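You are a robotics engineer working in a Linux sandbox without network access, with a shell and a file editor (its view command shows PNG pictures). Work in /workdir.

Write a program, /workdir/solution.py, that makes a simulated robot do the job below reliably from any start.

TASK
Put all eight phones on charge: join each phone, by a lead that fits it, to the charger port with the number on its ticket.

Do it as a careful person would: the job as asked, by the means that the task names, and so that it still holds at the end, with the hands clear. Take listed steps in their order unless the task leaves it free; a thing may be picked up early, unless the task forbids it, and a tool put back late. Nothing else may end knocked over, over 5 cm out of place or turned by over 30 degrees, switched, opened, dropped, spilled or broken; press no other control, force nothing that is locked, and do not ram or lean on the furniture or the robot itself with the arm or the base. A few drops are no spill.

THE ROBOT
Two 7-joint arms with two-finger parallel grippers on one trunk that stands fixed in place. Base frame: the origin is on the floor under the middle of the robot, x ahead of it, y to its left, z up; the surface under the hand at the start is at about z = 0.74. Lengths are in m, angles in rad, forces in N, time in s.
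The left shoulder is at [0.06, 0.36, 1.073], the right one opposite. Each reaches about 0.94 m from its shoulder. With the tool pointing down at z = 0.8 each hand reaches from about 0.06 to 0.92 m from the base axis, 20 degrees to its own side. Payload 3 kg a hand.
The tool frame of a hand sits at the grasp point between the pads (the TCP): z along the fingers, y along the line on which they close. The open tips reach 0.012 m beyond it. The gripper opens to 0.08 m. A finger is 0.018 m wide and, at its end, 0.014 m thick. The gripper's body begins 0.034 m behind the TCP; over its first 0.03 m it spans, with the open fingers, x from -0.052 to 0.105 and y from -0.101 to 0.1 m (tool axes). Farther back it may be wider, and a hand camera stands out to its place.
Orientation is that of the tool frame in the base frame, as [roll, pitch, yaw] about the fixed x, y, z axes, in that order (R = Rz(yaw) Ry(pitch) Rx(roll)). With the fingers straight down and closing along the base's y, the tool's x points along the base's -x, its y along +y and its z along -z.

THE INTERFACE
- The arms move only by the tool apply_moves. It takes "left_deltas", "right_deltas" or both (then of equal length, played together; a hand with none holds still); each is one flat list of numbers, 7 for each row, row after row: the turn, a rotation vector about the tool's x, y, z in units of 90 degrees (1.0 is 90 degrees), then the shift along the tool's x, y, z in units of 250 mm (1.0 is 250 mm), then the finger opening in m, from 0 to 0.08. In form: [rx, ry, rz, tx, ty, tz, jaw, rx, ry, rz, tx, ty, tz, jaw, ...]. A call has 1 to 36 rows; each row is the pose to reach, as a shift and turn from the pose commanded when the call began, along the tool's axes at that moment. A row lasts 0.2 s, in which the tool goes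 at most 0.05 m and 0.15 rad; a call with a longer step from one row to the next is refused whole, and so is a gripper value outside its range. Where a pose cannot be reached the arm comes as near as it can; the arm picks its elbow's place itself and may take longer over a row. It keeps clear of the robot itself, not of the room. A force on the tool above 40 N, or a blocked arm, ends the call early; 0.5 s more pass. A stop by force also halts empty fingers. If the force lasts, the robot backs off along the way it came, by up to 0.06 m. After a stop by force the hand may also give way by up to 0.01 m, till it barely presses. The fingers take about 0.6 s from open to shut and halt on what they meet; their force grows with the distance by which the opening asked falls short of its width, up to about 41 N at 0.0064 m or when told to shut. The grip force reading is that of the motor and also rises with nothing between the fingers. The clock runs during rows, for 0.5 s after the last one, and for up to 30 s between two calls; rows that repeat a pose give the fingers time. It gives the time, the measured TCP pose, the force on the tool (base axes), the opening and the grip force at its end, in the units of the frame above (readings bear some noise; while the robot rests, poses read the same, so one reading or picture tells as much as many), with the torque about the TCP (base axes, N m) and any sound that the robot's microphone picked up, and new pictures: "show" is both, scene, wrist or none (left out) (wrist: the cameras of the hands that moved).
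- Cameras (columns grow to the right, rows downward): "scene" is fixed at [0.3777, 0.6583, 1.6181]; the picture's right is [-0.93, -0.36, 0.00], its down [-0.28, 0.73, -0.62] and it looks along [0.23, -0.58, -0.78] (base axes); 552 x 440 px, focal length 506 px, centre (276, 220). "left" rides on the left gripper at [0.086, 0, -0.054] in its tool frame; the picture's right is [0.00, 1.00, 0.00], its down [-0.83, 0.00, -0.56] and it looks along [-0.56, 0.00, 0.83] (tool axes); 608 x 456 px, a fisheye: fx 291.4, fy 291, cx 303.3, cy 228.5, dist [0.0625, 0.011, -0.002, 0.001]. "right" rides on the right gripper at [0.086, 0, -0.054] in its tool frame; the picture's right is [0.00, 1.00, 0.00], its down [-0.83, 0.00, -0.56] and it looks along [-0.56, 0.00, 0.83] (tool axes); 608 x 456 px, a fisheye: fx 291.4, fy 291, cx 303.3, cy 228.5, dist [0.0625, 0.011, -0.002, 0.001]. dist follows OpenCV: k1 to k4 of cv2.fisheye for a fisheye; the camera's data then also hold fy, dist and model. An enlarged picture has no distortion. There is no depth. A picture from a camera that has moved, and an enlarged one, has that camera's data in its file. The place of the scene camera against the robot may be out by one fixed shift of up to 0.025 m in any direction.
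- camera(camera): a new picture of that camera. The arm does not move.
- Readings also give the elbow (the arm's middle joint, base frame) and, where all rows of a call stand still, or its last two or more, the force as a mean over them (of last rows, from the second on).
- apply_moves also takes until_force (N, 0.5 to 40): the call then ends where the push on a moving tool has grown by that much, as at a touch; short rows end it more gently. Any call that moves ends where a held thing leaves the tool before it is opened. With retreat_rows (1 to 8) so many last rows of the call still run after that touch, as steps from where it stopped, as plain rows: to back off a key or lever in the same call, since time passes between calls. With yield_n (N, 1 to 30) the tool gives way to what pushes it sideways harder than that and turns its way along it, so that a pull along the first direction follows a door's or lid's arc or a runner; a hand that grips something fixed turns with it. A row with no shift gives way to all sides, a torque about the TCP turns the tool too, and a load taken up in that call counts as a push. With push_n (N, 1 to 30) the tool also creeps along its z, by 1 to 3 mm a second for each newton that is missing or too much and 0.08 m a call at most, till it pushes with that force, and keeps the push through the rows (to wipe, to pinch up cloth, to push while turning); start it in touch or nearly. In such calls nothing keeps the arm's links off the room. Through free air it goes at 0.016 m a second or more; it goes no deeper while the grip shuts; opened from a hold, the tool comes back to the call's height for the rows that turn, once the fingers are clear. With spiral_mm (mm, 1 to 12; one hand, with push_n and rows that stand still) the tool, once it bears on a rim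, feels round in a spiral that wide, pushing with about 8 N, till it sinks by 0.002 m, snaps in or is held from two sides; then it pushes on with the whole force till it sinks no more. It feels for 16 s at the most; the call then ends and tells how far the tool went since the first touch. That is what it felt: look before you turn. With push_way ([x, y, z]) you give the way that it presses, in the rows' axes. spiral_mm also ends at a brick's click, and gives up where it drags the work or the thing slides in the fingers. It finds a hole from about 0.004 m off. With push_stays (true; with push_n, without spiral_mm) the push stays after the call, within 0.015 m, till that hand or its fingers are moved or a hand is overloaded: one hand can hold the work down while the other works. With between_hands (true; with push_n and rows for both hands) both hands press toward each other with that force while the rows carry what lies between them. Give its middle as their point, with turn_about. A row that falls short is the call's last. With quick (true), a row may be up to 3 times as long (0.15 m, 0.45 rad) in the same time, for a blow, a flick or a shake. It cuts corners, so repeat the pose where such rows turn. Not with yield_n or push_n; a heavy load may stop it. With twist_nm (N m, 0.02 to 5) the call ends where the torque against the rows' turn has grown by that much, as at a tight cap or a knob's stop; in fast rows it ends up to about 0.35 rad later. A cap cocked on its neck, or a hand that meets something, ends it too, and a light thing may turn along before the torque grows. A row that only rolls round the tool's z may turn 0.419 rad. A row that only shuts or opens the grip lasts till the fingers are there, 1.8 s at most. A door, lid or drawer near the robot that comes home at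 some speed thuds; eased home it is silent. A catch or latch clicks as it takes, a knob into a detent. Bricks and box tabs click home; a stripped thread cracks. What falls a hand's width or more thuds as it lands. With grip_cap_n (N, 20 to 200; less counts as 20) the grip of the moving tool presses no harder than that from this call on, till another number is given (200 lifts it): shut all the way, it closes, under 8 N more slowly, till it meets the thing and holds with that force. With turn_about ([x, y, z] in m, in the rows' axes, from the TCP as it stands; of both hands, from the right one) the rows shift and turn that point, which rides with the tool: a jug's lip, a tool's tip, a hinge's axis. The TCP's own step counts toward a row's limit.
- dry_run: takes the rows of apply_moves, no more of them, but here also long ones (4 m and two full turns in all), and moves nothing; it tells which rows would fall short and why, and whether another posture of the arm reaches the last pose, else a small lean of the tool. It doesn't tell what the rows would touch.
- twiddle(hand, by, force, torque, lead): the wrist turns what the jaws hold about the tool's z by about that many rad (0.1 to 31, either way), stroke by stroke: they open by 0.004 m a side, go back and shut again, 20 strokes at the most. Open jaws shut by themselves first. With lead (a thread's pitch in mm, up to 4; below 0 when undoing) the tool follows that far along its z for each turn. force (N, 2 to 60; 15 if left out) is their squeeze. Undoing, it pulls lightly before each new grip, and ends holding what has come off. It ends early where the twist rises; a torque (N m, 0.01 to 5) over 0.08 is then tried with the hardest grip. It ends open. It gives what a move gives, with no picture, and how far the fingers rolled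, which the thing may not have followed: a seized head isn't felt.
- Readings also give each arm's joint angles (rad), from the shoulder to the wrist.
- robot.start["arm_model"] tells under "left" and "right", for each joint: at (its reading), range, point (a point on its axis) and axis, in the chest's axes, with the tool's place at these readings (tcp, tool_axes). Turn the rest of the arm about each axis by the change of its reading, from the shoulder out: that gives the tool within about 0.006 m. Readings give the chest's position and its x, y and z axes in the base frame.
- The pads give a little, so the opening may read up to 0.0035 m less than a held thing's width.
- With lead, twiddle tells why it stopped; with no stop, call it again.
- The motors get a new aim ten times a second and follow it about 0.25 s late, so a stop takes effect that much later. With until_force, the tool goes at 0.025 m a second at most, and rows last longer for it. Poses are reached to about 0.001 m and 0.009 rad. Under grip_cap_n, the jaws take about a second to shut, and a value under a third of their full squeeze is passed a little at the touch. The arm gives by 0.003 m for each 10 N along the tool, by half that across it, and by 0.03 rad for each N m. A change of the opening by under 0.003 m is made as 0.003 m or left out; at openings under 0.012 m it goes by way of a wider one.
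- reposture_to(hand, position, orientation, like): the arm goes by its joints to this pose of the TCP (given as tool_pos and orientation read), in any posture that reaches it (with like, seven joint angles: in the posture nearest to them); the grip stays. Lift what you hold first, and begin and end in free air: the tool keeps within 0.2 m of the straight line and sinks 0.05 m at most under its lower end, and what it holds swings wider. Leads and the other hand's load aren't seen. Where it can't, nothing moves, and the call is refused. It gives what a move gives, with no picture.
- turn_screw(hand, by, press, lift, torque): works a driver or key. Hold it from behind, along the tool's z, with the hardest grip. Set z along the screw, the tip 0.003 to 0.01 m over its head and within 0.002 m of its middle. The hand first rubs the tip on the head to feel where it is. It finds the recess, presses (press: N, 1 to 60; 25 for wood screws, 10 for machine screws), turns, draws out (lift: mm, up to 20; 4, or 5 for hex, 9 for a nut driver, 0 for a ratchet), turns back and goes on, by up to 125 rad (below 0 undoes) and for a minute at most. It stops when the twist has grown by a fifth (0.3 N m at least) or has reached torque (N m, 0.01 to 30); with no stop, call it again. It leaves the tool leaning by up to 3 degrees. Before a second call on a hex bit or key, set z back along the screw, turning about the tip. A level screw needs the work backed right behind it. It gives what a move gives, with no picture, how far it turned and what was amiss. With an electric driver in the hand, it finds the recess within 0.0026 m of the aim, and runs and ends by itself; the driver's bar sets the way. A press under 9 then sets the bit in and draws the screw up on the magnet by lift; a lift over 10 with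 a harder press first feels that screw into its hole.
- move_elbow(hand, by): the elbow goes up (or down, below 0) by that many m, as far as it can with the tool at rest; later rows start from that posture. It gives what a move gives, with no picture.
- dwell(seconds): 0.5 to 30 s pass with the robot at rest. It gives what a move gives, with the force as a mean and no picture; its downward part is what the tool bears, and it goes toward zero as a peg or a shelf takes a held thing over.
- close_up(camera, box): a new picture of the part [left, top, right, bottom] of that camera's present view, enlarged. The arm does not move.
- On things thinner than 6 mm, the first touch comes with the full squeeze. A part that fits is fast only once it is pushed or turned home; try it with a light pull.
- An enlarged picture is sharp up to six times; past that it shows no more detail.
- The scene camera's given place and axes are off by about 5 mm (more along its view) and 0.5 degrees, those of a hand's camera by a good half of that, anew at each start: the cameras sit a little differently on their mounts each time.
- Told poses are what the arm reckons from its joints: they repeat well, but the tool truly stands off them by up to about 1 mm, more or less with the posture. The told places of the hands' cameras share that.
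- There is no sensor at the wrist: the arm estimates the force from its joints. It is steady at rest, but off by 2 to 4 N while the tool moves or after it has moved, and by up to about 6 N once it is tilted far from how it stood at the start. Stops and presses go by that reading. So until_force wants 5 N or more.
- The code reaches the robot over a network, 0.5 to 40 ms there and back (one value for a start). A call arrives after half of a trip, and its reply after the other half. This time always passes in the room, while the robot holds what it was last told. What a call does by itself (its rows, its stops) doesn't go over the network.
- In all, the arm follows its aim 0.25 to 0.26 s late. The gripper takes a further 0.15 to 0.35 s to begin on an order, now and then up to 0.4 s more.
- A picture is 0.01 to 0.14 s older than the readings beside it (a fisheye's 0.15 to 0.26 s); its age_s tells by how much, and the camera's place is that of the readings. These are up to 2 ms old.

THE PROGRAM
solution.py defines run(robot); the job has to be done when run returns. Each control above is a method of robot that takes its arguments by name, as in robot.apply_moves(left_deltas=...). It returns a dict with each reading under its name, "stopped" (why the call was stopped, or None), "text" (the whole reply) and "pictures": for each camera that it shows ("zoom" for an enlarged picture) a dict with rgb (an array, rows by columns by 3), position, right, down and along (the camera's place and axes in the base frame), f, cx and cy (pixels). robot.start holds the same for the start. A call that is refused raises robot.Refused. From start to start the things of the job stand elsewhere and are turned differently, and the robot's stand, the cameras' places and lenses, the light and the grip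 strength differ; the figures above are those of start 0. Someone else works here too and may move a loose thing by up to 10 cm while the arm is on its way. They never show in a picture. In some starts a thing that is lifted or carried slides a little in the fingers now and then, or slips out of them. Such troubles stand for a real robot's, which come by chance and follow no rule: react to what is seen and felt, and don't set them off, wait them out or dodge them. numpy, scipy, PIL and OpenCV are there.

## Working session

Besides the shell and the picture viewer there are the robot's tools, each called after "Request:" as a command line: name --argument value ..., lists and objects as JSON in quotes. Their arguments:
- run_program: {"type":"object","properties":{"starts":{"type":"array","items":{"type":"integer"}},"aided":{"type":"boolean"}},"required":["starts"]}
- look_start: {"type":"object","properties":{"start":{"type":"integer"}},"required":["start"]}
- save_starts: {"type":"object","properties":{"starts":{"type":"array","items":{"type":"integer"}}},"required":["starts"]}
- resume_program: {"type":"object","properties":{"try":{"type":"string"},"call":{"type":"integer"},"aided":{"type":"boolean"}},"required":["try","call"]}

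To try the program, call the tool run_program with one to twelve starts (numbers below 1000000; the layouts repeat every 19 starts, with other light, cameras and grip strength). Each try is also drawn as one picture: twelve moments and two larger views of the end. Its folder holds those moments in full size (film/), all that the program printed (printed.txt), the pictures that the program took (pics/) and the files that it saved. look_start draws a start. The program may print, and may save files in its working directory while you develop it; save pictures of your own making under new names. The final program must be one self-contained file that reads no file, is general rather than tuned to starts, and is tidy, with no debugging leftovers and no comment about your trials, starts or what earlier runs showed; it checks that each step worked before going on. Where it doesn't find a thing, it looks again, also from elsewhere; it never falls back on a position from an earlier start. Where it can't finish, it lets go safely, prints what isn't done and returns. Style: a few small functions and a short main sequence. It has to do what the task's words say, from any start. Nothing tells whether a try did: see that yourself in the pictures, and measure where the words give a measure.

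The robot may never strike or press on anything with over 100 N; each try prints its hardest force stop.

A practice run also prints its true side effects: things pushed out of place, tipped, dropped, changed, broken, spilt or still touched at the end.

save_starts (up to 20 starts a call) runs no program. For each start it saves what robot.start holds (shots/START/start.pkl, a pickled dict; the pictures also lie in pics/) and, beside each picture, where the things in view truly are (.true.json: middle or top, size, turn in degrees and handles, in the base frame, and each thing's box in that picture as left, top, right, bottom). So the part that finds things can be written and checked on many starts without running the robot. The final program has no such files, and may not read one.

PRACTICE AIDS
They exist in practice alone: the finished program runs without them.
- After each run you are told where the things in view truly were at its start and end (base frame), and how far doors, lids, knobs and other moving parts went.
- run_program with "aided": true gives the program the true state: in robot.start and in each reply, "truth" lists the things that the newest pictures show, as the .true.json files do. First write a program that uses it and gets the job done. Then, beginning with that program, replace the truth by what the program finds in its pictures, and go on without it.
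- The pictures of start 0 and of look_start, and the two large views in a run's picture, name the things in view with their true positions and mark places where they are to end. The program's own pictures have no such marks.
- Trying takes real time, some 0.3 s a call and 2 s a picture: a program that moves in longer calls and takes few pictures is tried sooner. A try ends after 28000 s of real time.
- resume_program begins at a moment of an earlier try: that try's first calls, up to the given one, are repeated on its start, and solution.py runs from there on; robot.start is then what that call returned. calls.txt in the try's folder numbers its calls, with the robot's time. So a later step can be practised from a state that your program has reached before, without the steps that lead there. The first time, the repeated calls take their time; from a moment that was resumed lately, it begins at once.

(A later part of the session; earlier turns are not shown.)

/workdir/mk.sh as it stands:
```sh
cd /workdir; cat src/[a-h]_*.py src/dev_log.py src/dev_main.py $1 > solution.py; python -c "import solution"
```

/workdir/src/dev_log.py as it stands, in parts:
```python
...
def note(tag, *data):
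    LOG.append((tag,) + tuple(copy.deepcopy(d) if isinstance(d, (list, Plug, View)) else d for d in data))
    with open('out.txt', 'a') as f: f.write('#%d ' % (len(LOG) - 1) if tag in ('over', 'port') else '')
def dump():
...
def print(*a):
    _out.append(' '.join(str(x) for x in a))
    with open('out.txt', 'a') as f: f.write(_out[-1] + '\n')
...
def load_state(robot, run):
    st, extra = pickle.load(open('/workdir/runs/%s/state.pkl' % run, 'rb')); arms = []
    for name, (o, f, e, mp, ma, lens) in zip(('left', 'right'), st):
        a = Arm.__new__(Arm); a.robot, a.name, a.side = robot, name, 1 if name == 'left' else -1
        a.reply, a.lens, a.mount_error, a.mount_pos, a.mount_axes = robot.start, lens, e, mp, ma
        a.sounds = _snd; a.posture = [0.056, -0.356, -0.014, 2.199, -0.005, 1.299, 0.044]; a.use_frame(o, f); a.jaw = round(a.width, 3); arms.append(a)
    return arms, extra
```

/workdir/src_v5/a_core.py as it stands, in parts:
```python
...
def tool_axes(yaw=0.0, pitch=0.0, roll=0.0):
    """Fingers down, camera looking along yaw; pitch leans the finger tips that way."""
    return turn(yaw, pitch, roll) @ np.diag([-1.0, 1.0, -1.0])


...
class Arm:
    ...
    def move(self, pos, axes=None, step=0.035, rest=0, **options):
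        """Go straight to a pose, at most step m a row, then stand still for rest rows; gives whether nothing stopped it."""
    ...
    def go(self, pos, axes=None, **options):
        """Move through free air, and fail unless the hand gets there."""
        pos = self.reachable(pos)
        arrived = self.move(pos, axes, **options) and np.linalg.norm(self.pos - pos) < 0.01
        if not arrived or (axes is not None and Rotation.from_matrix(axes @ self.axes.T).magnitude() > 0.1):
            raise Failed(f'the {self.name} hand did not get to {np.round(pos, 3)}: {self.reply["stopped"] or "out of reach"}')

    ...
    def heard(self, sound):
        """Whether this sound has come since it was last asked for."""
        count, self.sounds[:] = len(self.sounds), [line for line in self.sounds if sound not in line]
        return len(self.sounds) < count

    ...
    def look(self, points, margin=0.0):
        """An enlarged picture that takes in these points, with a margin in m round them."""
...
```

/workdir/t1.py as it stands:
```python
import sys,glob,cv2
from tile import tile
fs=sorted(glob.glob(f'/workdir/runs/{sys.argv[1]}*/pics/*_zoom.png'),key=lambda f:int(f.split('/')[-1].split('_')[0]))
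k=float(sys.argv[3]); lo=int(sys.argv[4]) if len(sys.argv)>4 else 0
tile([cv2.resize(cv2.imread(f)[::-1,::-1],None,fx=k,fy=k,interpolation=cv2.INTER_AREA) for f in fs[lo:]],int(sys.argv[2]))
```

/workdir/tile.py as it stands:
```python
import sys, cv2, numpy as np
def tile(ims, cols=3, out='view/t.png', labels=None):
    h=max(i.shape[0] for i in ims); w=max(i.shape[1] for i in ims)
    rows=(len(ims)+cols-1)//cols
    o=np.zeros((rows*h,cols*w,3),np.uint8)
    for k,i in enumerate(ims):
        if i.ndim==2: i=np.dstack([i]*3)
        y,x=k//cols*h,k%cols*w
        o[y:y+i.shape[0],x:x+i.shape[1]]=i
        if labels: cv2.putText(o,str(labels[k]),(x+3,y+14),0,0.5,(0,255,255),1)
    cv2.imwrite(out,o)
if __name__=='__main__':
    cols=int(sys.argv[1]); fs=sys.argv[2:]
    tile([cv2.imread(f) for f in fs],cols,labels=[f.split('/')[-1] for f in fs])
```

Request:
resume_program --try "044_start40" --call 252

```text
start 40: the program ran to its end; ended at 477 s after 30 calls; force stops 0; side effects: cs phone4 tipped; cs lead3 b is still touched; picture: runs/048_start40/film.png
truly, at the start (base frame, m): short white lead middle [0.449, 0.317, 0.744]; white usb a plug middle [0.608, 0.315, 0.744], turned -93.0 degrees; white usb c plug middle [0.539, 0.29, 0.744], turned -95.0 degrees; short white lead middle [0.396, -0.32, 0.743]; white usb a plug middle [0.556, -0.298, 0.744], turned -83.0 degrees; white usb c plug middle [0.487, -0.333, 0.743], turned -88.0 degrees; short black lead middle [0.368, 0.449, 0.742]; black usb a plug middle [0.525, 0.42, 0.744], turned -105.0 degrees; black round plug middle [0.454, 0.406, 0.745], turned -105.0 degrees; short white lead middle [0.469, -0.333, 0.742]; white usb a plug middle [0.628, -0.305, 0.744], turned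 -85.0 degrees; white usb c plug middle [0.559, -0.345, 0.743], turned -82.0 degrees; short white lead middle [0.419, 0.343, 0.744]; white usb a plug middle [0.568, 0.379, 0.744], turned -90.0 degrees; white usb c plug middle [0.52, 0.335, 0.745], turned -81.0 degrees; short black lead middle [0.403, -0.238, 0.742]
truly, at the end (base frame, m): short white lead middle [0.42, 0.097, 0.799]; white usb a plug middle [0.585, 0.023, 0.876], turned -91.0 degrees; white usb c plug middle [0.345, 0.11, 0.771], turned -90.0 degrees; short white lead middle [0.396, -0.32, 0.743]; white usb a plug middle [0.556, -0.298, 0.744], turned -83.0 degrees; white usb c plug middle [0.487, -0.333, 0.743], turned -88.0 degrees; short black lead middle [0.451, 0.096, 0.805]; black usb a plug middle [0.585, 0.055, 0.876], turned -92.0 degrees; black round plug middle [0.464, 0.02, 0.82], turned 4.0 degrees; short white lead middle [0.469, -0.333, 0.742]; white usb a plug middle [0.628, -0.305, 0.744], turned -85.0 degrees; white usb c plug middle [0.559, -0.345, 0.743], turned -82.0 degrees; short white lead middle [0.409, -0.015, 0.808]; white usb a plug middle [0.585, -0.009, 0.876], turned -90.0 degrees; white usb c plug middle [0.369, -0.002, 0.783], turned 158.0 degrees; short black lead middle [0.403, -0.238, 0.742]
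```

```bash
cd /workdir; tail -4 runs/048_start40/out.txt
```

```text
26 464.4 [-26.   -2.4   2.9] [ 0.9 -0.6 -0.2] []
27 468.7 [-8.5 -2.5  1.1] [-0.1 -1.   1. ] []
28 473.1 [-25.8   2.9   2.9] [ 0.2 -1.3 -1.1] []
29 477.2 [-8.5  3.3  1.5] [ 0.2 -0.7  0.7] []
```

```bash
cd /workdir; cat runs/048_start40/out.txt | cut -c1-120 | head -34; ls runs/048_start40/film; python - <<'E'
import glob,cv2
from tile import tile
fs=sorted(glob.glob('/workdir/runs/048*/film/*.png'))
print(cv2.imread(fs[0]).shape)
tile([cv2.imread(f) for f in fs],4)
E
```

```text
0 355.1 [-25.3   0.2   3.6] [ 0.9 -0.7  0.3] []
1 359.2 [-8.2 -2.3  3.8] [-2.9 -0.1  1.1] []
2 363.4 [-25.8  -1.9   1.9] [1.9 0.1 0.3] []
3 367.7 [-8.1  2.8  1.2] [-1.8 -0.6 -0.5] []
4 372.0 [-25.6   0.    0.6] [ 1.  -0.9  0.5] []
5 376.1 [-8.7  2.9  1.6] [-1.1 -0.8  1.1] []
6 380.2 [-25.1  -1.6   2.8] [ 0.3 -1.8  1.4] []
7 384.4 [-9.  -2.1  2.4] [-1.5 -0.7  0.6] []
8 388.5 [-25.7  -2.3   1.1] [ 0.4 -1.5  0.3] []
9 392.6 [-8.7 -2.7  1.8] [-1.5 -0.6  0.5] []
10 396.8 [-25.5   2.1   1.1] [ 1.2 -0.4  0. ] []
11 400.9 [-8.2  0.4  3.9] [-0.6 -1.9  0.5] []
12 405.2 [-25.4   3.3   2.9] [ 1.5 -0.6  0.9] []
13 409.3 [-8.1  0.4  0.7] [-0.6 -1.1  1.1] []
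14 413.7 [-25.4  -2.7   4.3] [ 0.6 -1.6  0.5] []
15 418.0 [-9.3 -0.   0.6] [-1.5 -1.3  0.9] []
16 421.9 [-25.7   1.2   2.6] [-0.2 -1.6  0.7] []
17 426.1 [-7.4  0.6  4. ] [-0.3 -1.1  0.8] []
18 430.6 [-26.   -3.8   1.4] [0.5 0.5 0.6] []
19 434.9 [-8.3 -0.2  0.9] [-0.8 -1.   0.6] []
20 439.0 [-25.1   0.8   3.6] [ 1.3 -0.9 -0.6] []
21 443.2 [-8.8  1.5  1.1] [-1.1 -1.4  0.9] []
22 447.3 [-26.1   2.2   1.8] [ 0.7 -0.4  0.1] []
23 451.6 [-8.2  0.1  2.9] [-1.1 -0.5  0. ] []
24 455.9 [-25.3  -2.6   2.9] [ 1.2 -0.3  0.9] []
25 460.1 [-8.1  1.4  3.7] [-1.  -2.1  0.9] []
26 464.4 [-26.   -2.4   2.9] [ 0.9 -0.6 -0.2] []
27 468.7 [-8.5 -2.5  1.1] [-0.1 -1.   1. ] []
28 473.1 [-25.8   2.9   2.9] [ 0.2 -1.3 -1.1] []
29 477.2 [-8.5  3.3  1.5] [ 0.2 -0.7  0.7] []
00_348s.png
01_368s.png
02_368s.png
03_389s.png
04_389s.png
05_409s.png
06_409s.png
07_435s.png
08_435s.png
09_460s.png
10_460s.png
11_477s.png
(400, 640, 3)
```

View /workdir/view/t.png

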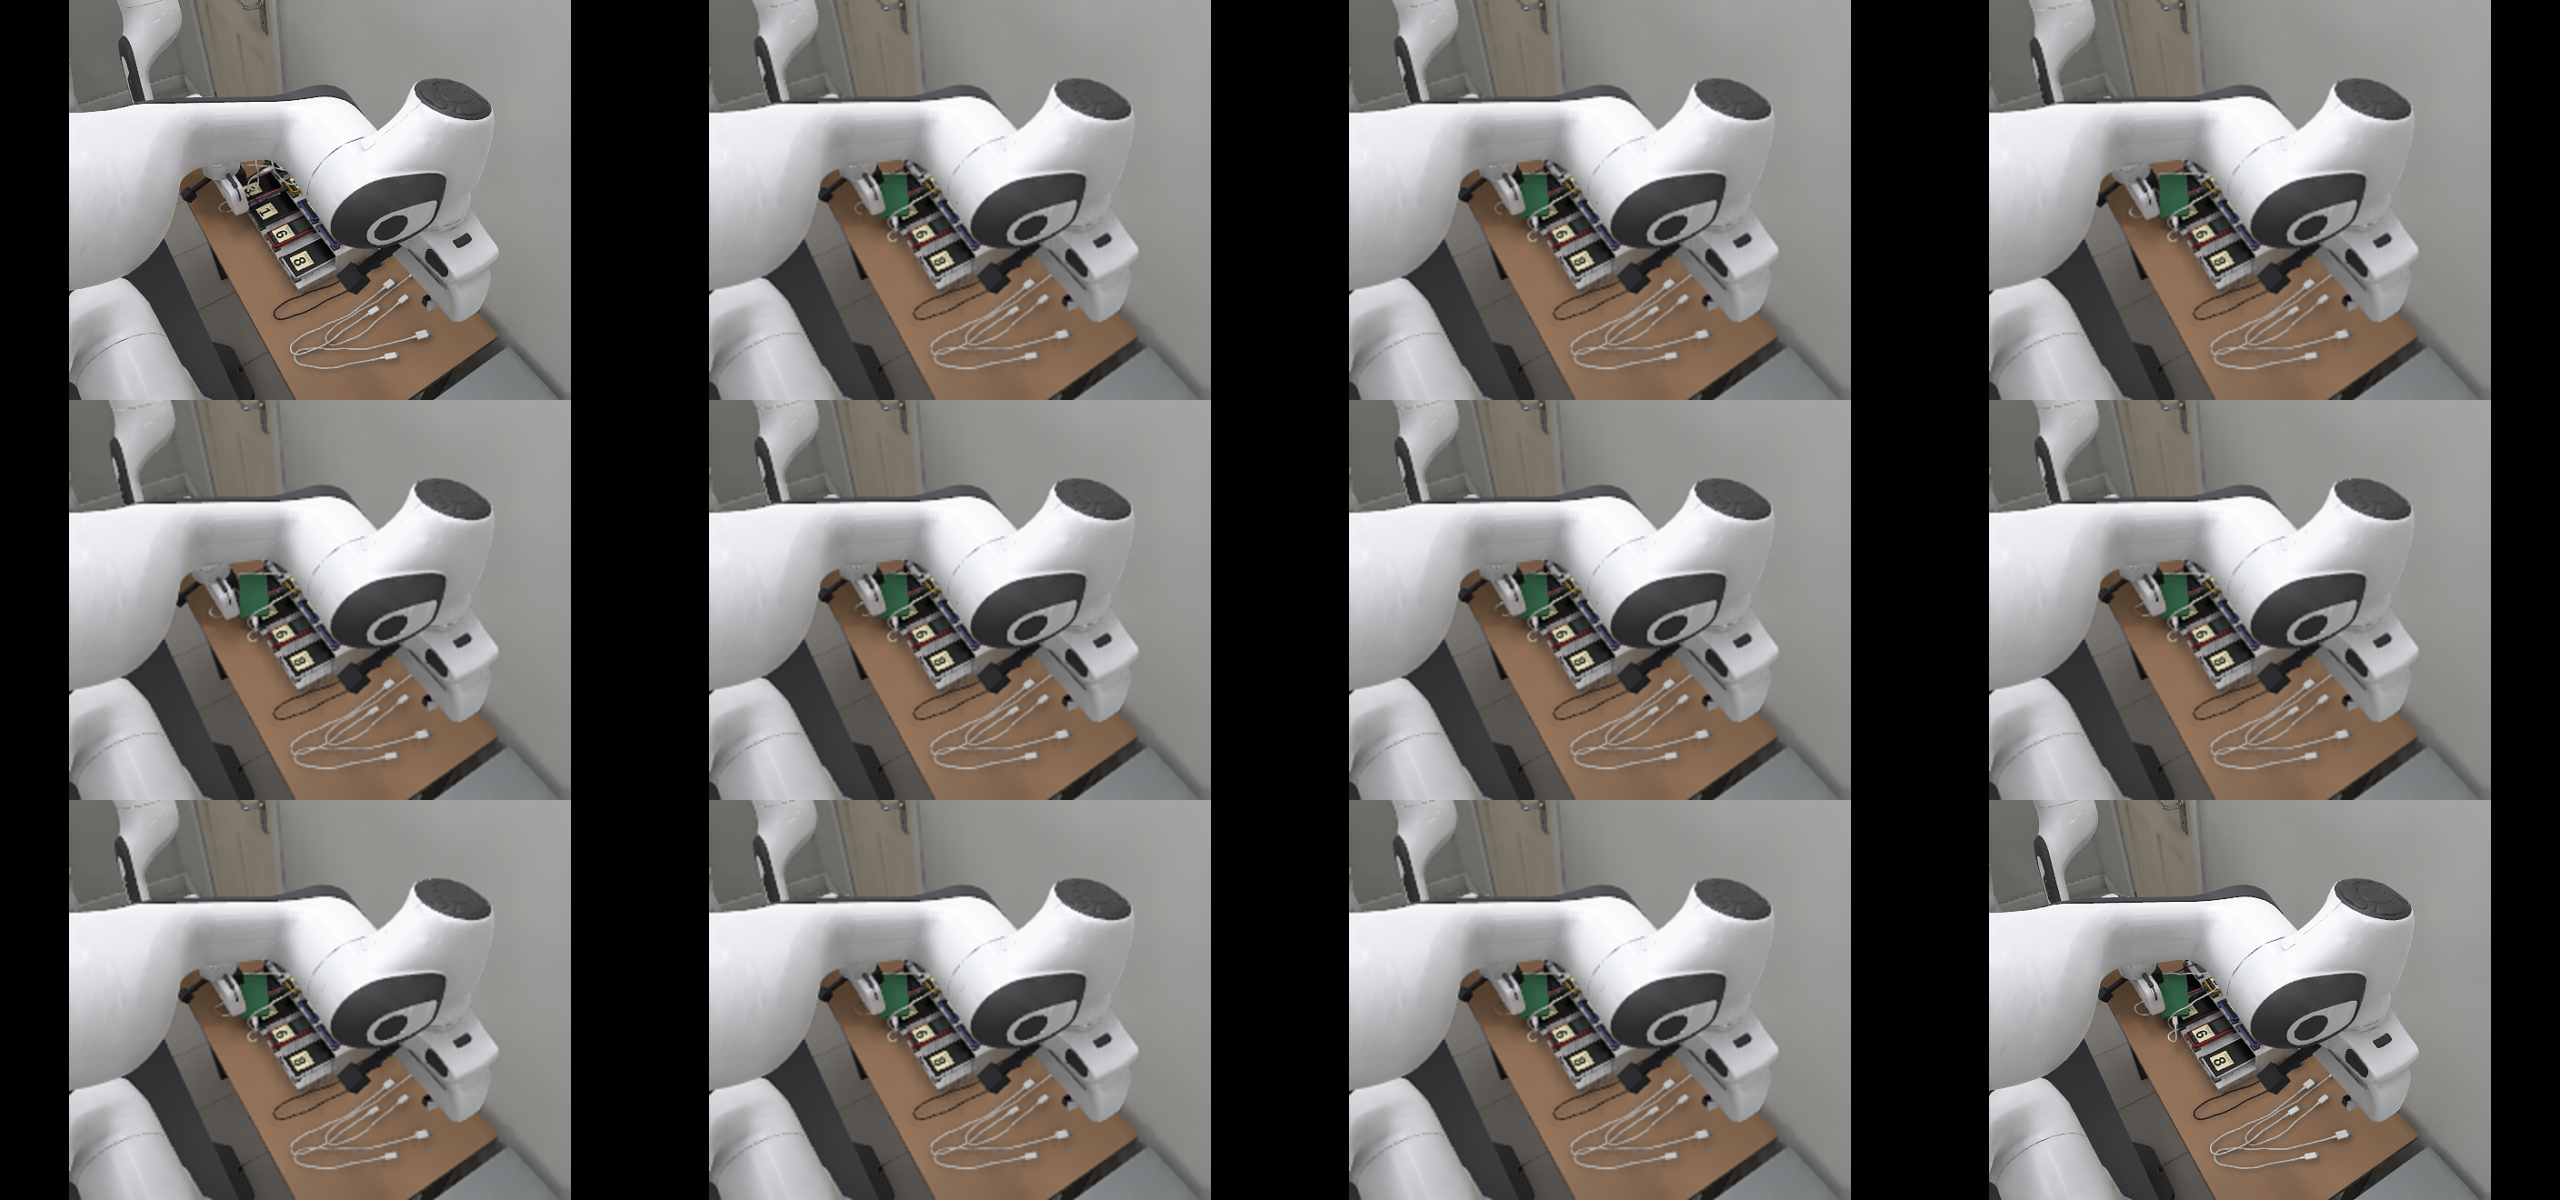

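```bash
cd /workdir; cat > src/x_exp26.py <<'E'

def run(robot):
    arms, numbers = load_state(robot, '044_start40'); arm, helper = arms; arm.jaw = 0
    try:
        helper.go(np.array([0.17, -0.12, 0.33]), tool_axes(1.57, 0.2))
        for pos, yaw, pitch in (([0.17, -0.04, 0.2], 1.57, 0.7), ([0.19, 0.02, 0.24], 1.9, 0.6), ([0.2, 0.1, 0.27], 2.3, 0.5)):
            helper.move(np.array(pos), tool_axes(yaw, pitch), rest=2)
            print(helper.pos, arm.sounds)
            note('g', helper.look([0.09, 0.132, 0.08], 0.03))
            note('g', helper.look([0.11, 0.132, 0.07], 0.09))
    except Failed as f: print(f)
    finally: dump()
E
sh mk.sh "src/x_exp26.py"
```

```text
(no output)
```

Request:
resume_program --try "044_start40" --call 252

```text
start 40: the program ran to its end; ended at 358 s after 10 calls; force stops 0; side effects: cs lead3 b is still touched; picture: runs/049_start40/film.png
truly, at the start (base frame, m): short white lead middle [0.449, 0.317, 0.744]; white usb a plug middle [0.608, 0.315, 0.744], turned -93.0 degrees; white usb c plug middle [0.539, 0.29, 0.744], turned -95.0 degrees; short white lead middle [0.396, -0.32, 0.743]; white usb a plug middle [0.556, -0.298, 0.744], turned -83.0 degrees; white usb c plug middle [0.487, -0.333, 0.743], turned -88.0 degrees; short black lead middle [0.368, 0.449, 0.742]; black usb a plug middle [0.525, 0.42, 0.744], turned -105.0 degrees; black round plug middle [0.454, 0.406, 0.745], turned -105.0 degrees; short white lead middle [0.469, -0.333, 0.742]; white usb a plug middle [0.628, -0.305, 0.744], turned -85.0 degrees; white usb c plug middle [0.559, -0.345, 0.743], turned -82.0 degrees; short white lead middle [0.419, 0.343, 0.744]; white usb a plug middle [0.568, 0.379, 0.744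], turned -90.0 degrees; white usb c plug middle [0.52, 0.335, 0.745], turned -81.0 degrees; short black lead middle [0.403, -0.238, 0.742]
truly, at the end (base frame, m): short white lead middle [0.427, 0.103, 0.808]; white usb a plug middle [0.585, 0.023, 0.876], turned -90.0 degrees; white usb c plug middle [0.353, 0.106, 0.769], turned -90.0 degrees; short white lead middle [0.396, -0.32, 0.743]; white usb a plug middle [0.556, -0.298, 0.744], turned -83.0 degrees; white usb c plug middle [0.487, -0.333, 0.743], turned -88.0 degrees; short black lead middle [0.443, 0.094, 0.808]; black usb a plug middle [0.585, 0.055, 0.875], turned -91.0 degrees; black round plug middle [0.464, 0.019, 0.822], turned -35.0 degrees; short white lead middle [0.469, -0.333, 0.742]; white usb a plug middle [0.628, -0.305, 0.744], turned -85.0 degrees; white usb c plug middle [0.559, -0.345, 0.743], turned -82.0 degrees; short white lead middle [0.466, 0.078, 0.83]; white usb a plug middle [0.585, -0.009, 0.876], turned -90.0 degrees; white usb c plug middle [0.462, 0.107, 0.819], turned -90.0 degrees; short black lead middle [0.403, -0.238, 0.742]
```

```bash
cd /workdir; cat runs/049_start40/out.txt; python t1.py 049 3 1.3
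```

```text
[ 0.1703 -0.0401  0.1997] []
[0.1899 0.0197 0.24  ] []
[0.1997 0.1002 0.2698] []
```

View /workdir/view/t.png

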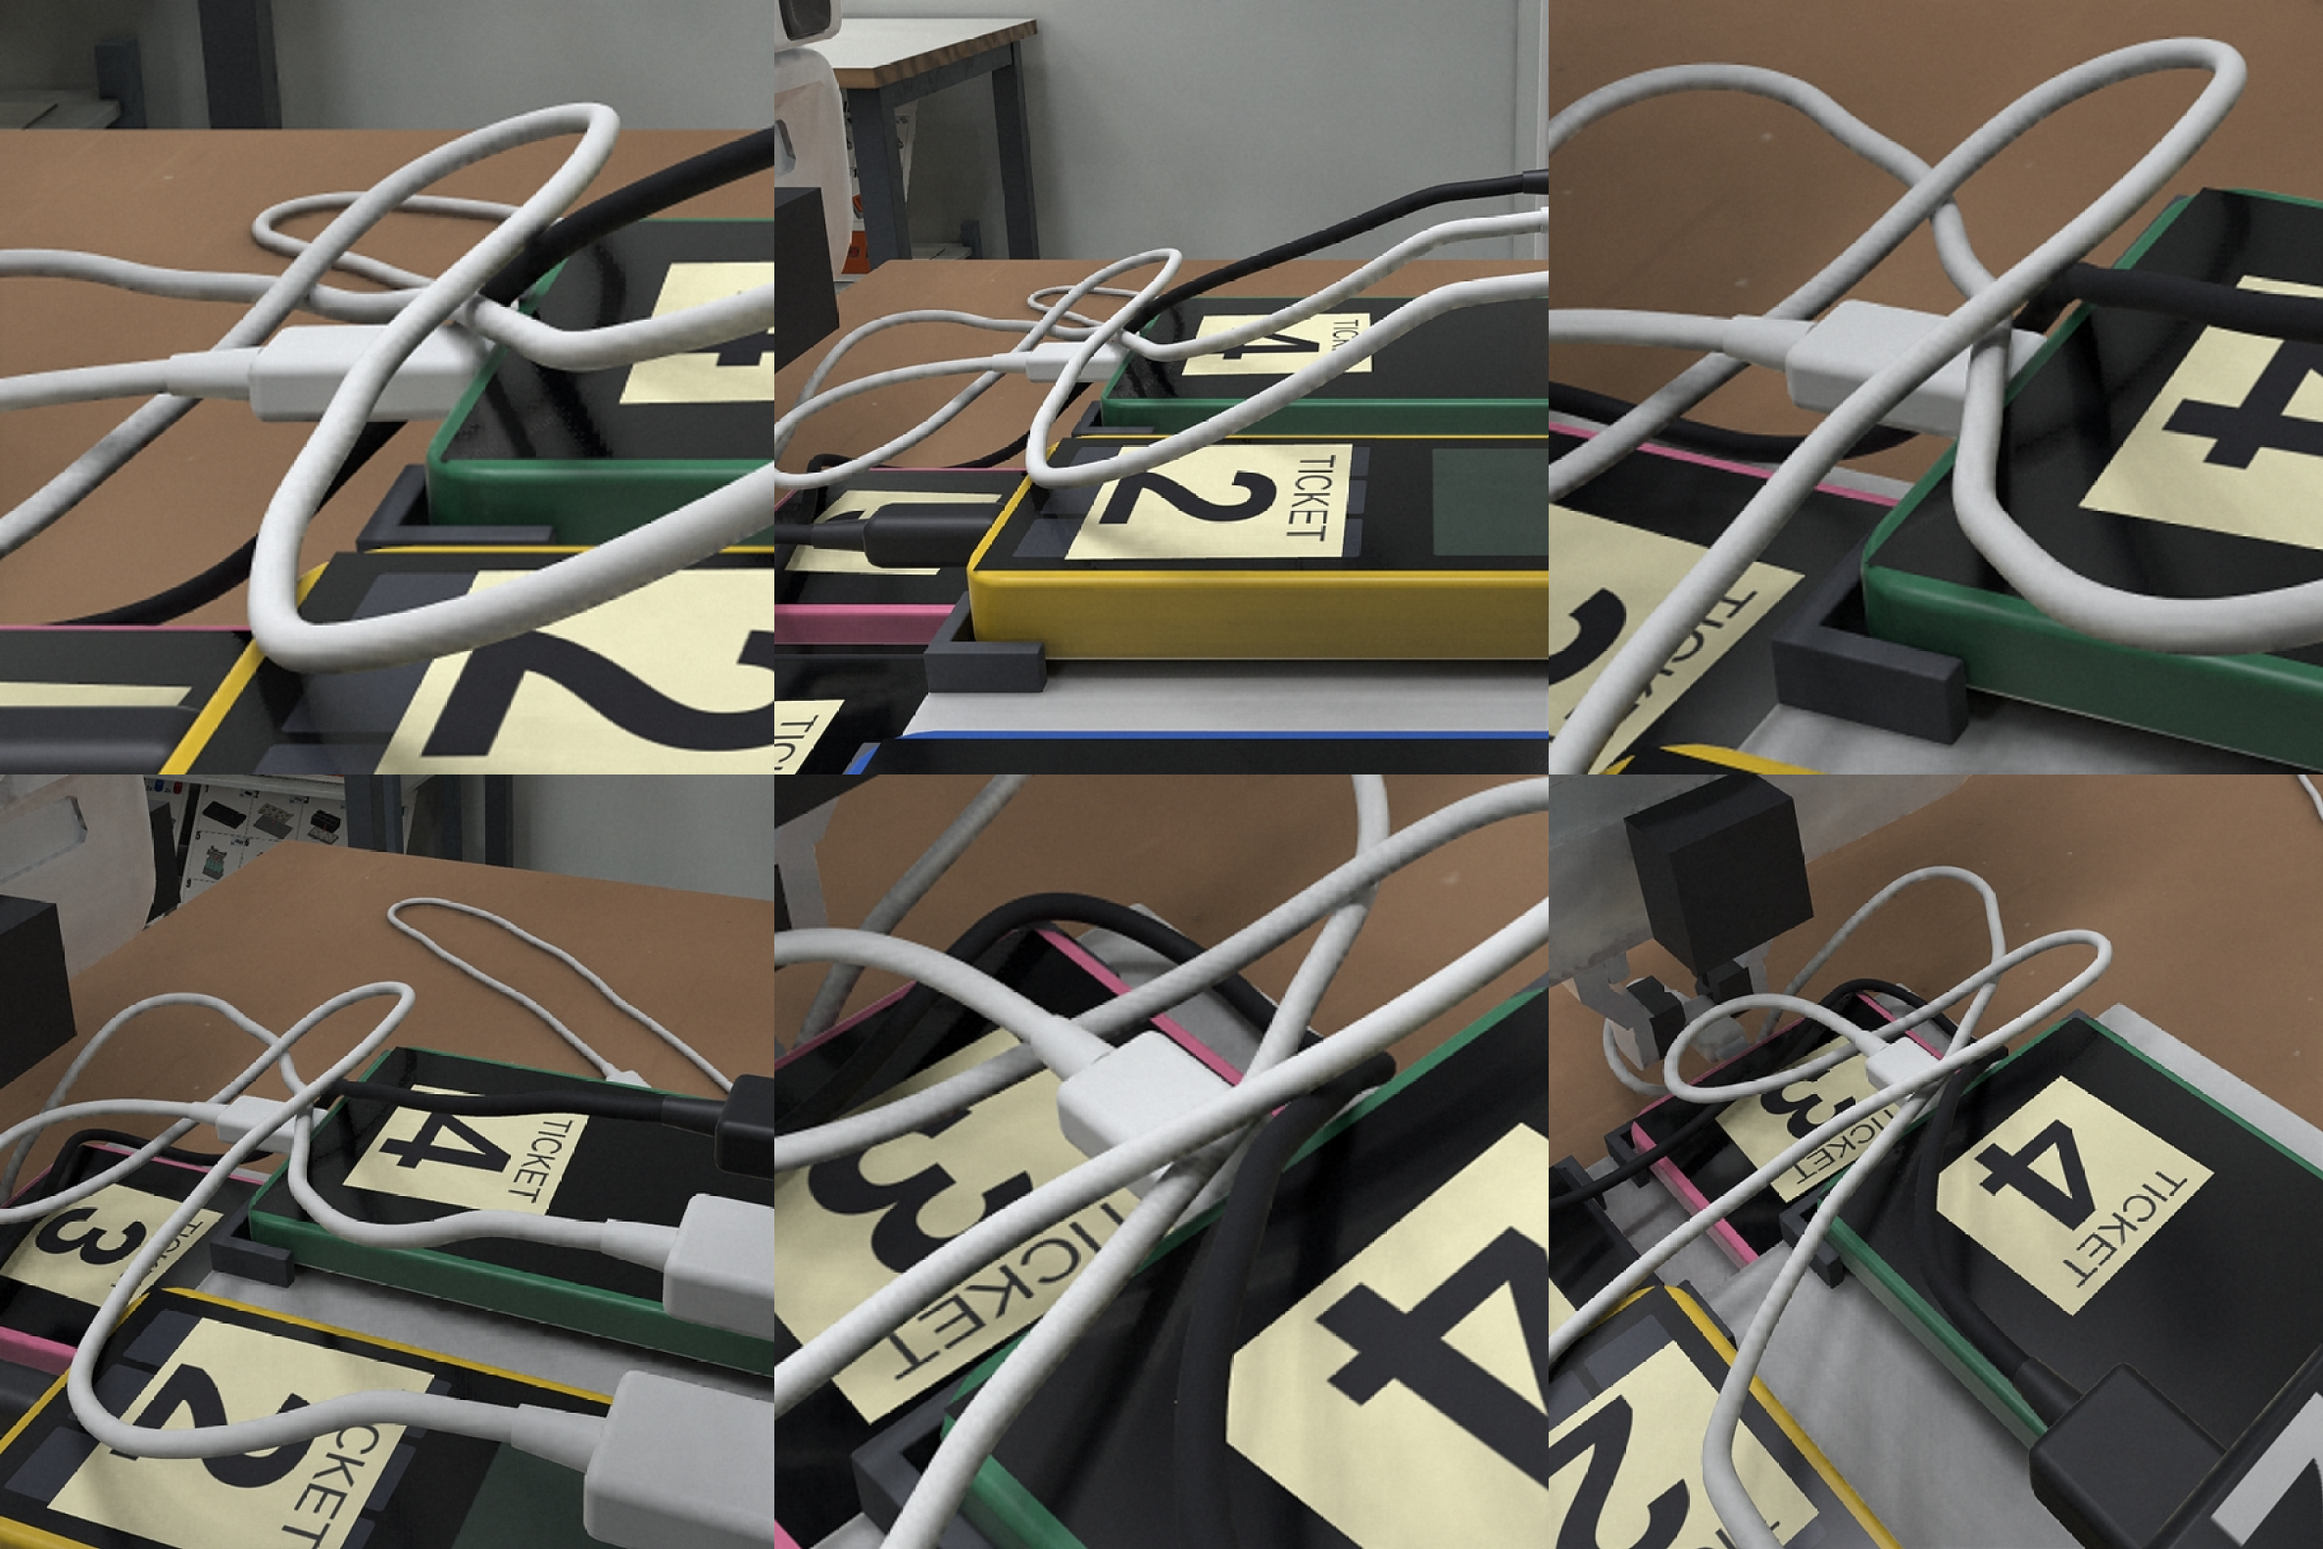

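```bash
cd /workdir; cat > src/x_exp27.py <<'E'

def run(robot):
    arms, numbers = load_state(robot, '044_start40'); arm, helper = arms; arm.jaw = 0
    try:
        helper.go(np.array([0.17, -0.12, 0.33]), tool_axes(1.57, 0.2))
        helper.move(np.array([0.19, 0.02, 0.24]), tool_axes(1.9, 0.6), rest=2)
        start = arm.pos.copy()
        rng = np.random.default_rng(1)
        for n in range(8):
            goal = start + [-0.008 - 0.018 * (n % 2 == 0), rng.uniform(-0.004, 0.004), rng.uniform(0, 0.004)]
            a = arm.pos.copy()
            for s in (1, 2, 3):
                arm.move(a + (goal - a) * s / 3, until_force=24, step=0.001)
                v = helper.look([0.1, 0.132, 0.08], 0.05); note('g', v)
            print(n, round(arm.reply['time'], 1), (1e3 * (arm.pos - start)).round(1), arm.force.round(1), arm.sounds)
            if arm.heard('thud'): break
    except Failed as f: print(f)
    finally: dump()
E
sh mk.sh "src/x_exp27.py"
```

```text
(no output)
```

Request:
resume_program --try "044_start40" --call 252

```text
start 40: the program ran to its end; ended at 401 s after 50 calls; force stops 0; side effects: cs lead3 b is still touched; picture: runs/050_start40/film.png
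truly, at the start (base frame, m): short white lead middle [0.449, 0.317, 0.744]; white usb a plug middle [0.608, 0.315, 0.744], turned -93.0 degrees; white usb c plug middle [0.539, 0.29, 0.744], turned -95.0 degrees; short white lead middle [0.396, -0.32, 0.743]; white usb a plug middle [0.556, -0.298, 0.744], turned -83.0 degrees; white usb c plug middle [0.487, -0.333, 0.743], turned -88.0 degrees; short black lead middle [0.368, 0.449, 0.742]; black usb a plug middle [0.525, 0.42, 0.744], turned -105.0 degrees; black round plug middle [0.454, 0.406, 0.745], turned -105.0 degrees; short white lead middle [0.469, -0.333, 0.742]; white usb a plug middle [0.628, -0.305, 0.744], turned -85.0 degrees; white usb c plug middle [0.559, -0.345, 0.743], turned -82.0 degrees; short white lead middle [0.419, 0.343, 0.744]; white usb a plug middle [0.568, 0.379, 0.744], turned -90.0 degrees; white usb c plug middle [0.52, 0.335, 0.745], turned -81.0 degrees; short black lead middle [0.403, -0.238, 0.742]
truly, at the end (base frame, m): short white lead middle [0.422, 0.097, 0.801]; white usb a plug middle [0.585, 0.023, 0.876], turned -90.0 degrees; white usb c plug middle [0.346, 0.105, 0.772], turned -90.0 degrees; short white lead middle [0.396, -0.32, 0.743]; white usb a plug middle [0.556, -0.298, 0.744], turned -83.0 degrees; white usb c plug middle [0.487, -0.333, 0.743], turned -88.0 degrees; short black lead middle [0.443, 0.094, 0.807]; black usb a plug middle [0.585, 0.055, 0.876], turned -91.0 degrees; black round plug middle [0.464, 0.019, 0.822], turned -13.0 degrees; short white lead middle [0.469, -0.333, 0.742]; white usb a plug middle [0.628, -0.305, 0.744], turned -85.0 degrees; white usb c plug middle [0.559, -0.345, 0.743], turned -82.0 degrees; short white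 lead middle [0.466, 0.078, 0.829]; white usb a plug middle [0.585, -0.009, 0.876], turned -90.0 degrees; white usb c plug middle [0.462, 0.107, 0.819], turned -90.0 degrees; short black lead middle [0.403, -0.238, 0.742]
```

```bash
cd /workdir; cat runs/050_start40/out.txt; python t1.py 050 6 0.6
```

```text
0 361.7 [-26.1   0.3   3.7] [ 2.2 -0.7  0. ] []
1 367.3 [-9.3 -2.8  3.7] [-1.2 -0.2  0.1] []
2 372.8 [-26.5  -2.1   2.2] [ 1.2 -1.5  0.6] []
3 378.7 [-7.7  2.8  1.3] [-0.3 -0.8  1.7] []
4 384.5 [-25.1   0.6  -0.1] [0.9 0.3 0.6] []
5 390.1 [-7.6  2.5  2.4] [-0.5 -0.7  0.7] []
6 395.8 [-25.8  -1.2   3.7] [ 0.7 -0.3  0. ] []
7 401.5 [-7.1 -1.8  2.2] [-0.1 -1.1  0.5] []
```

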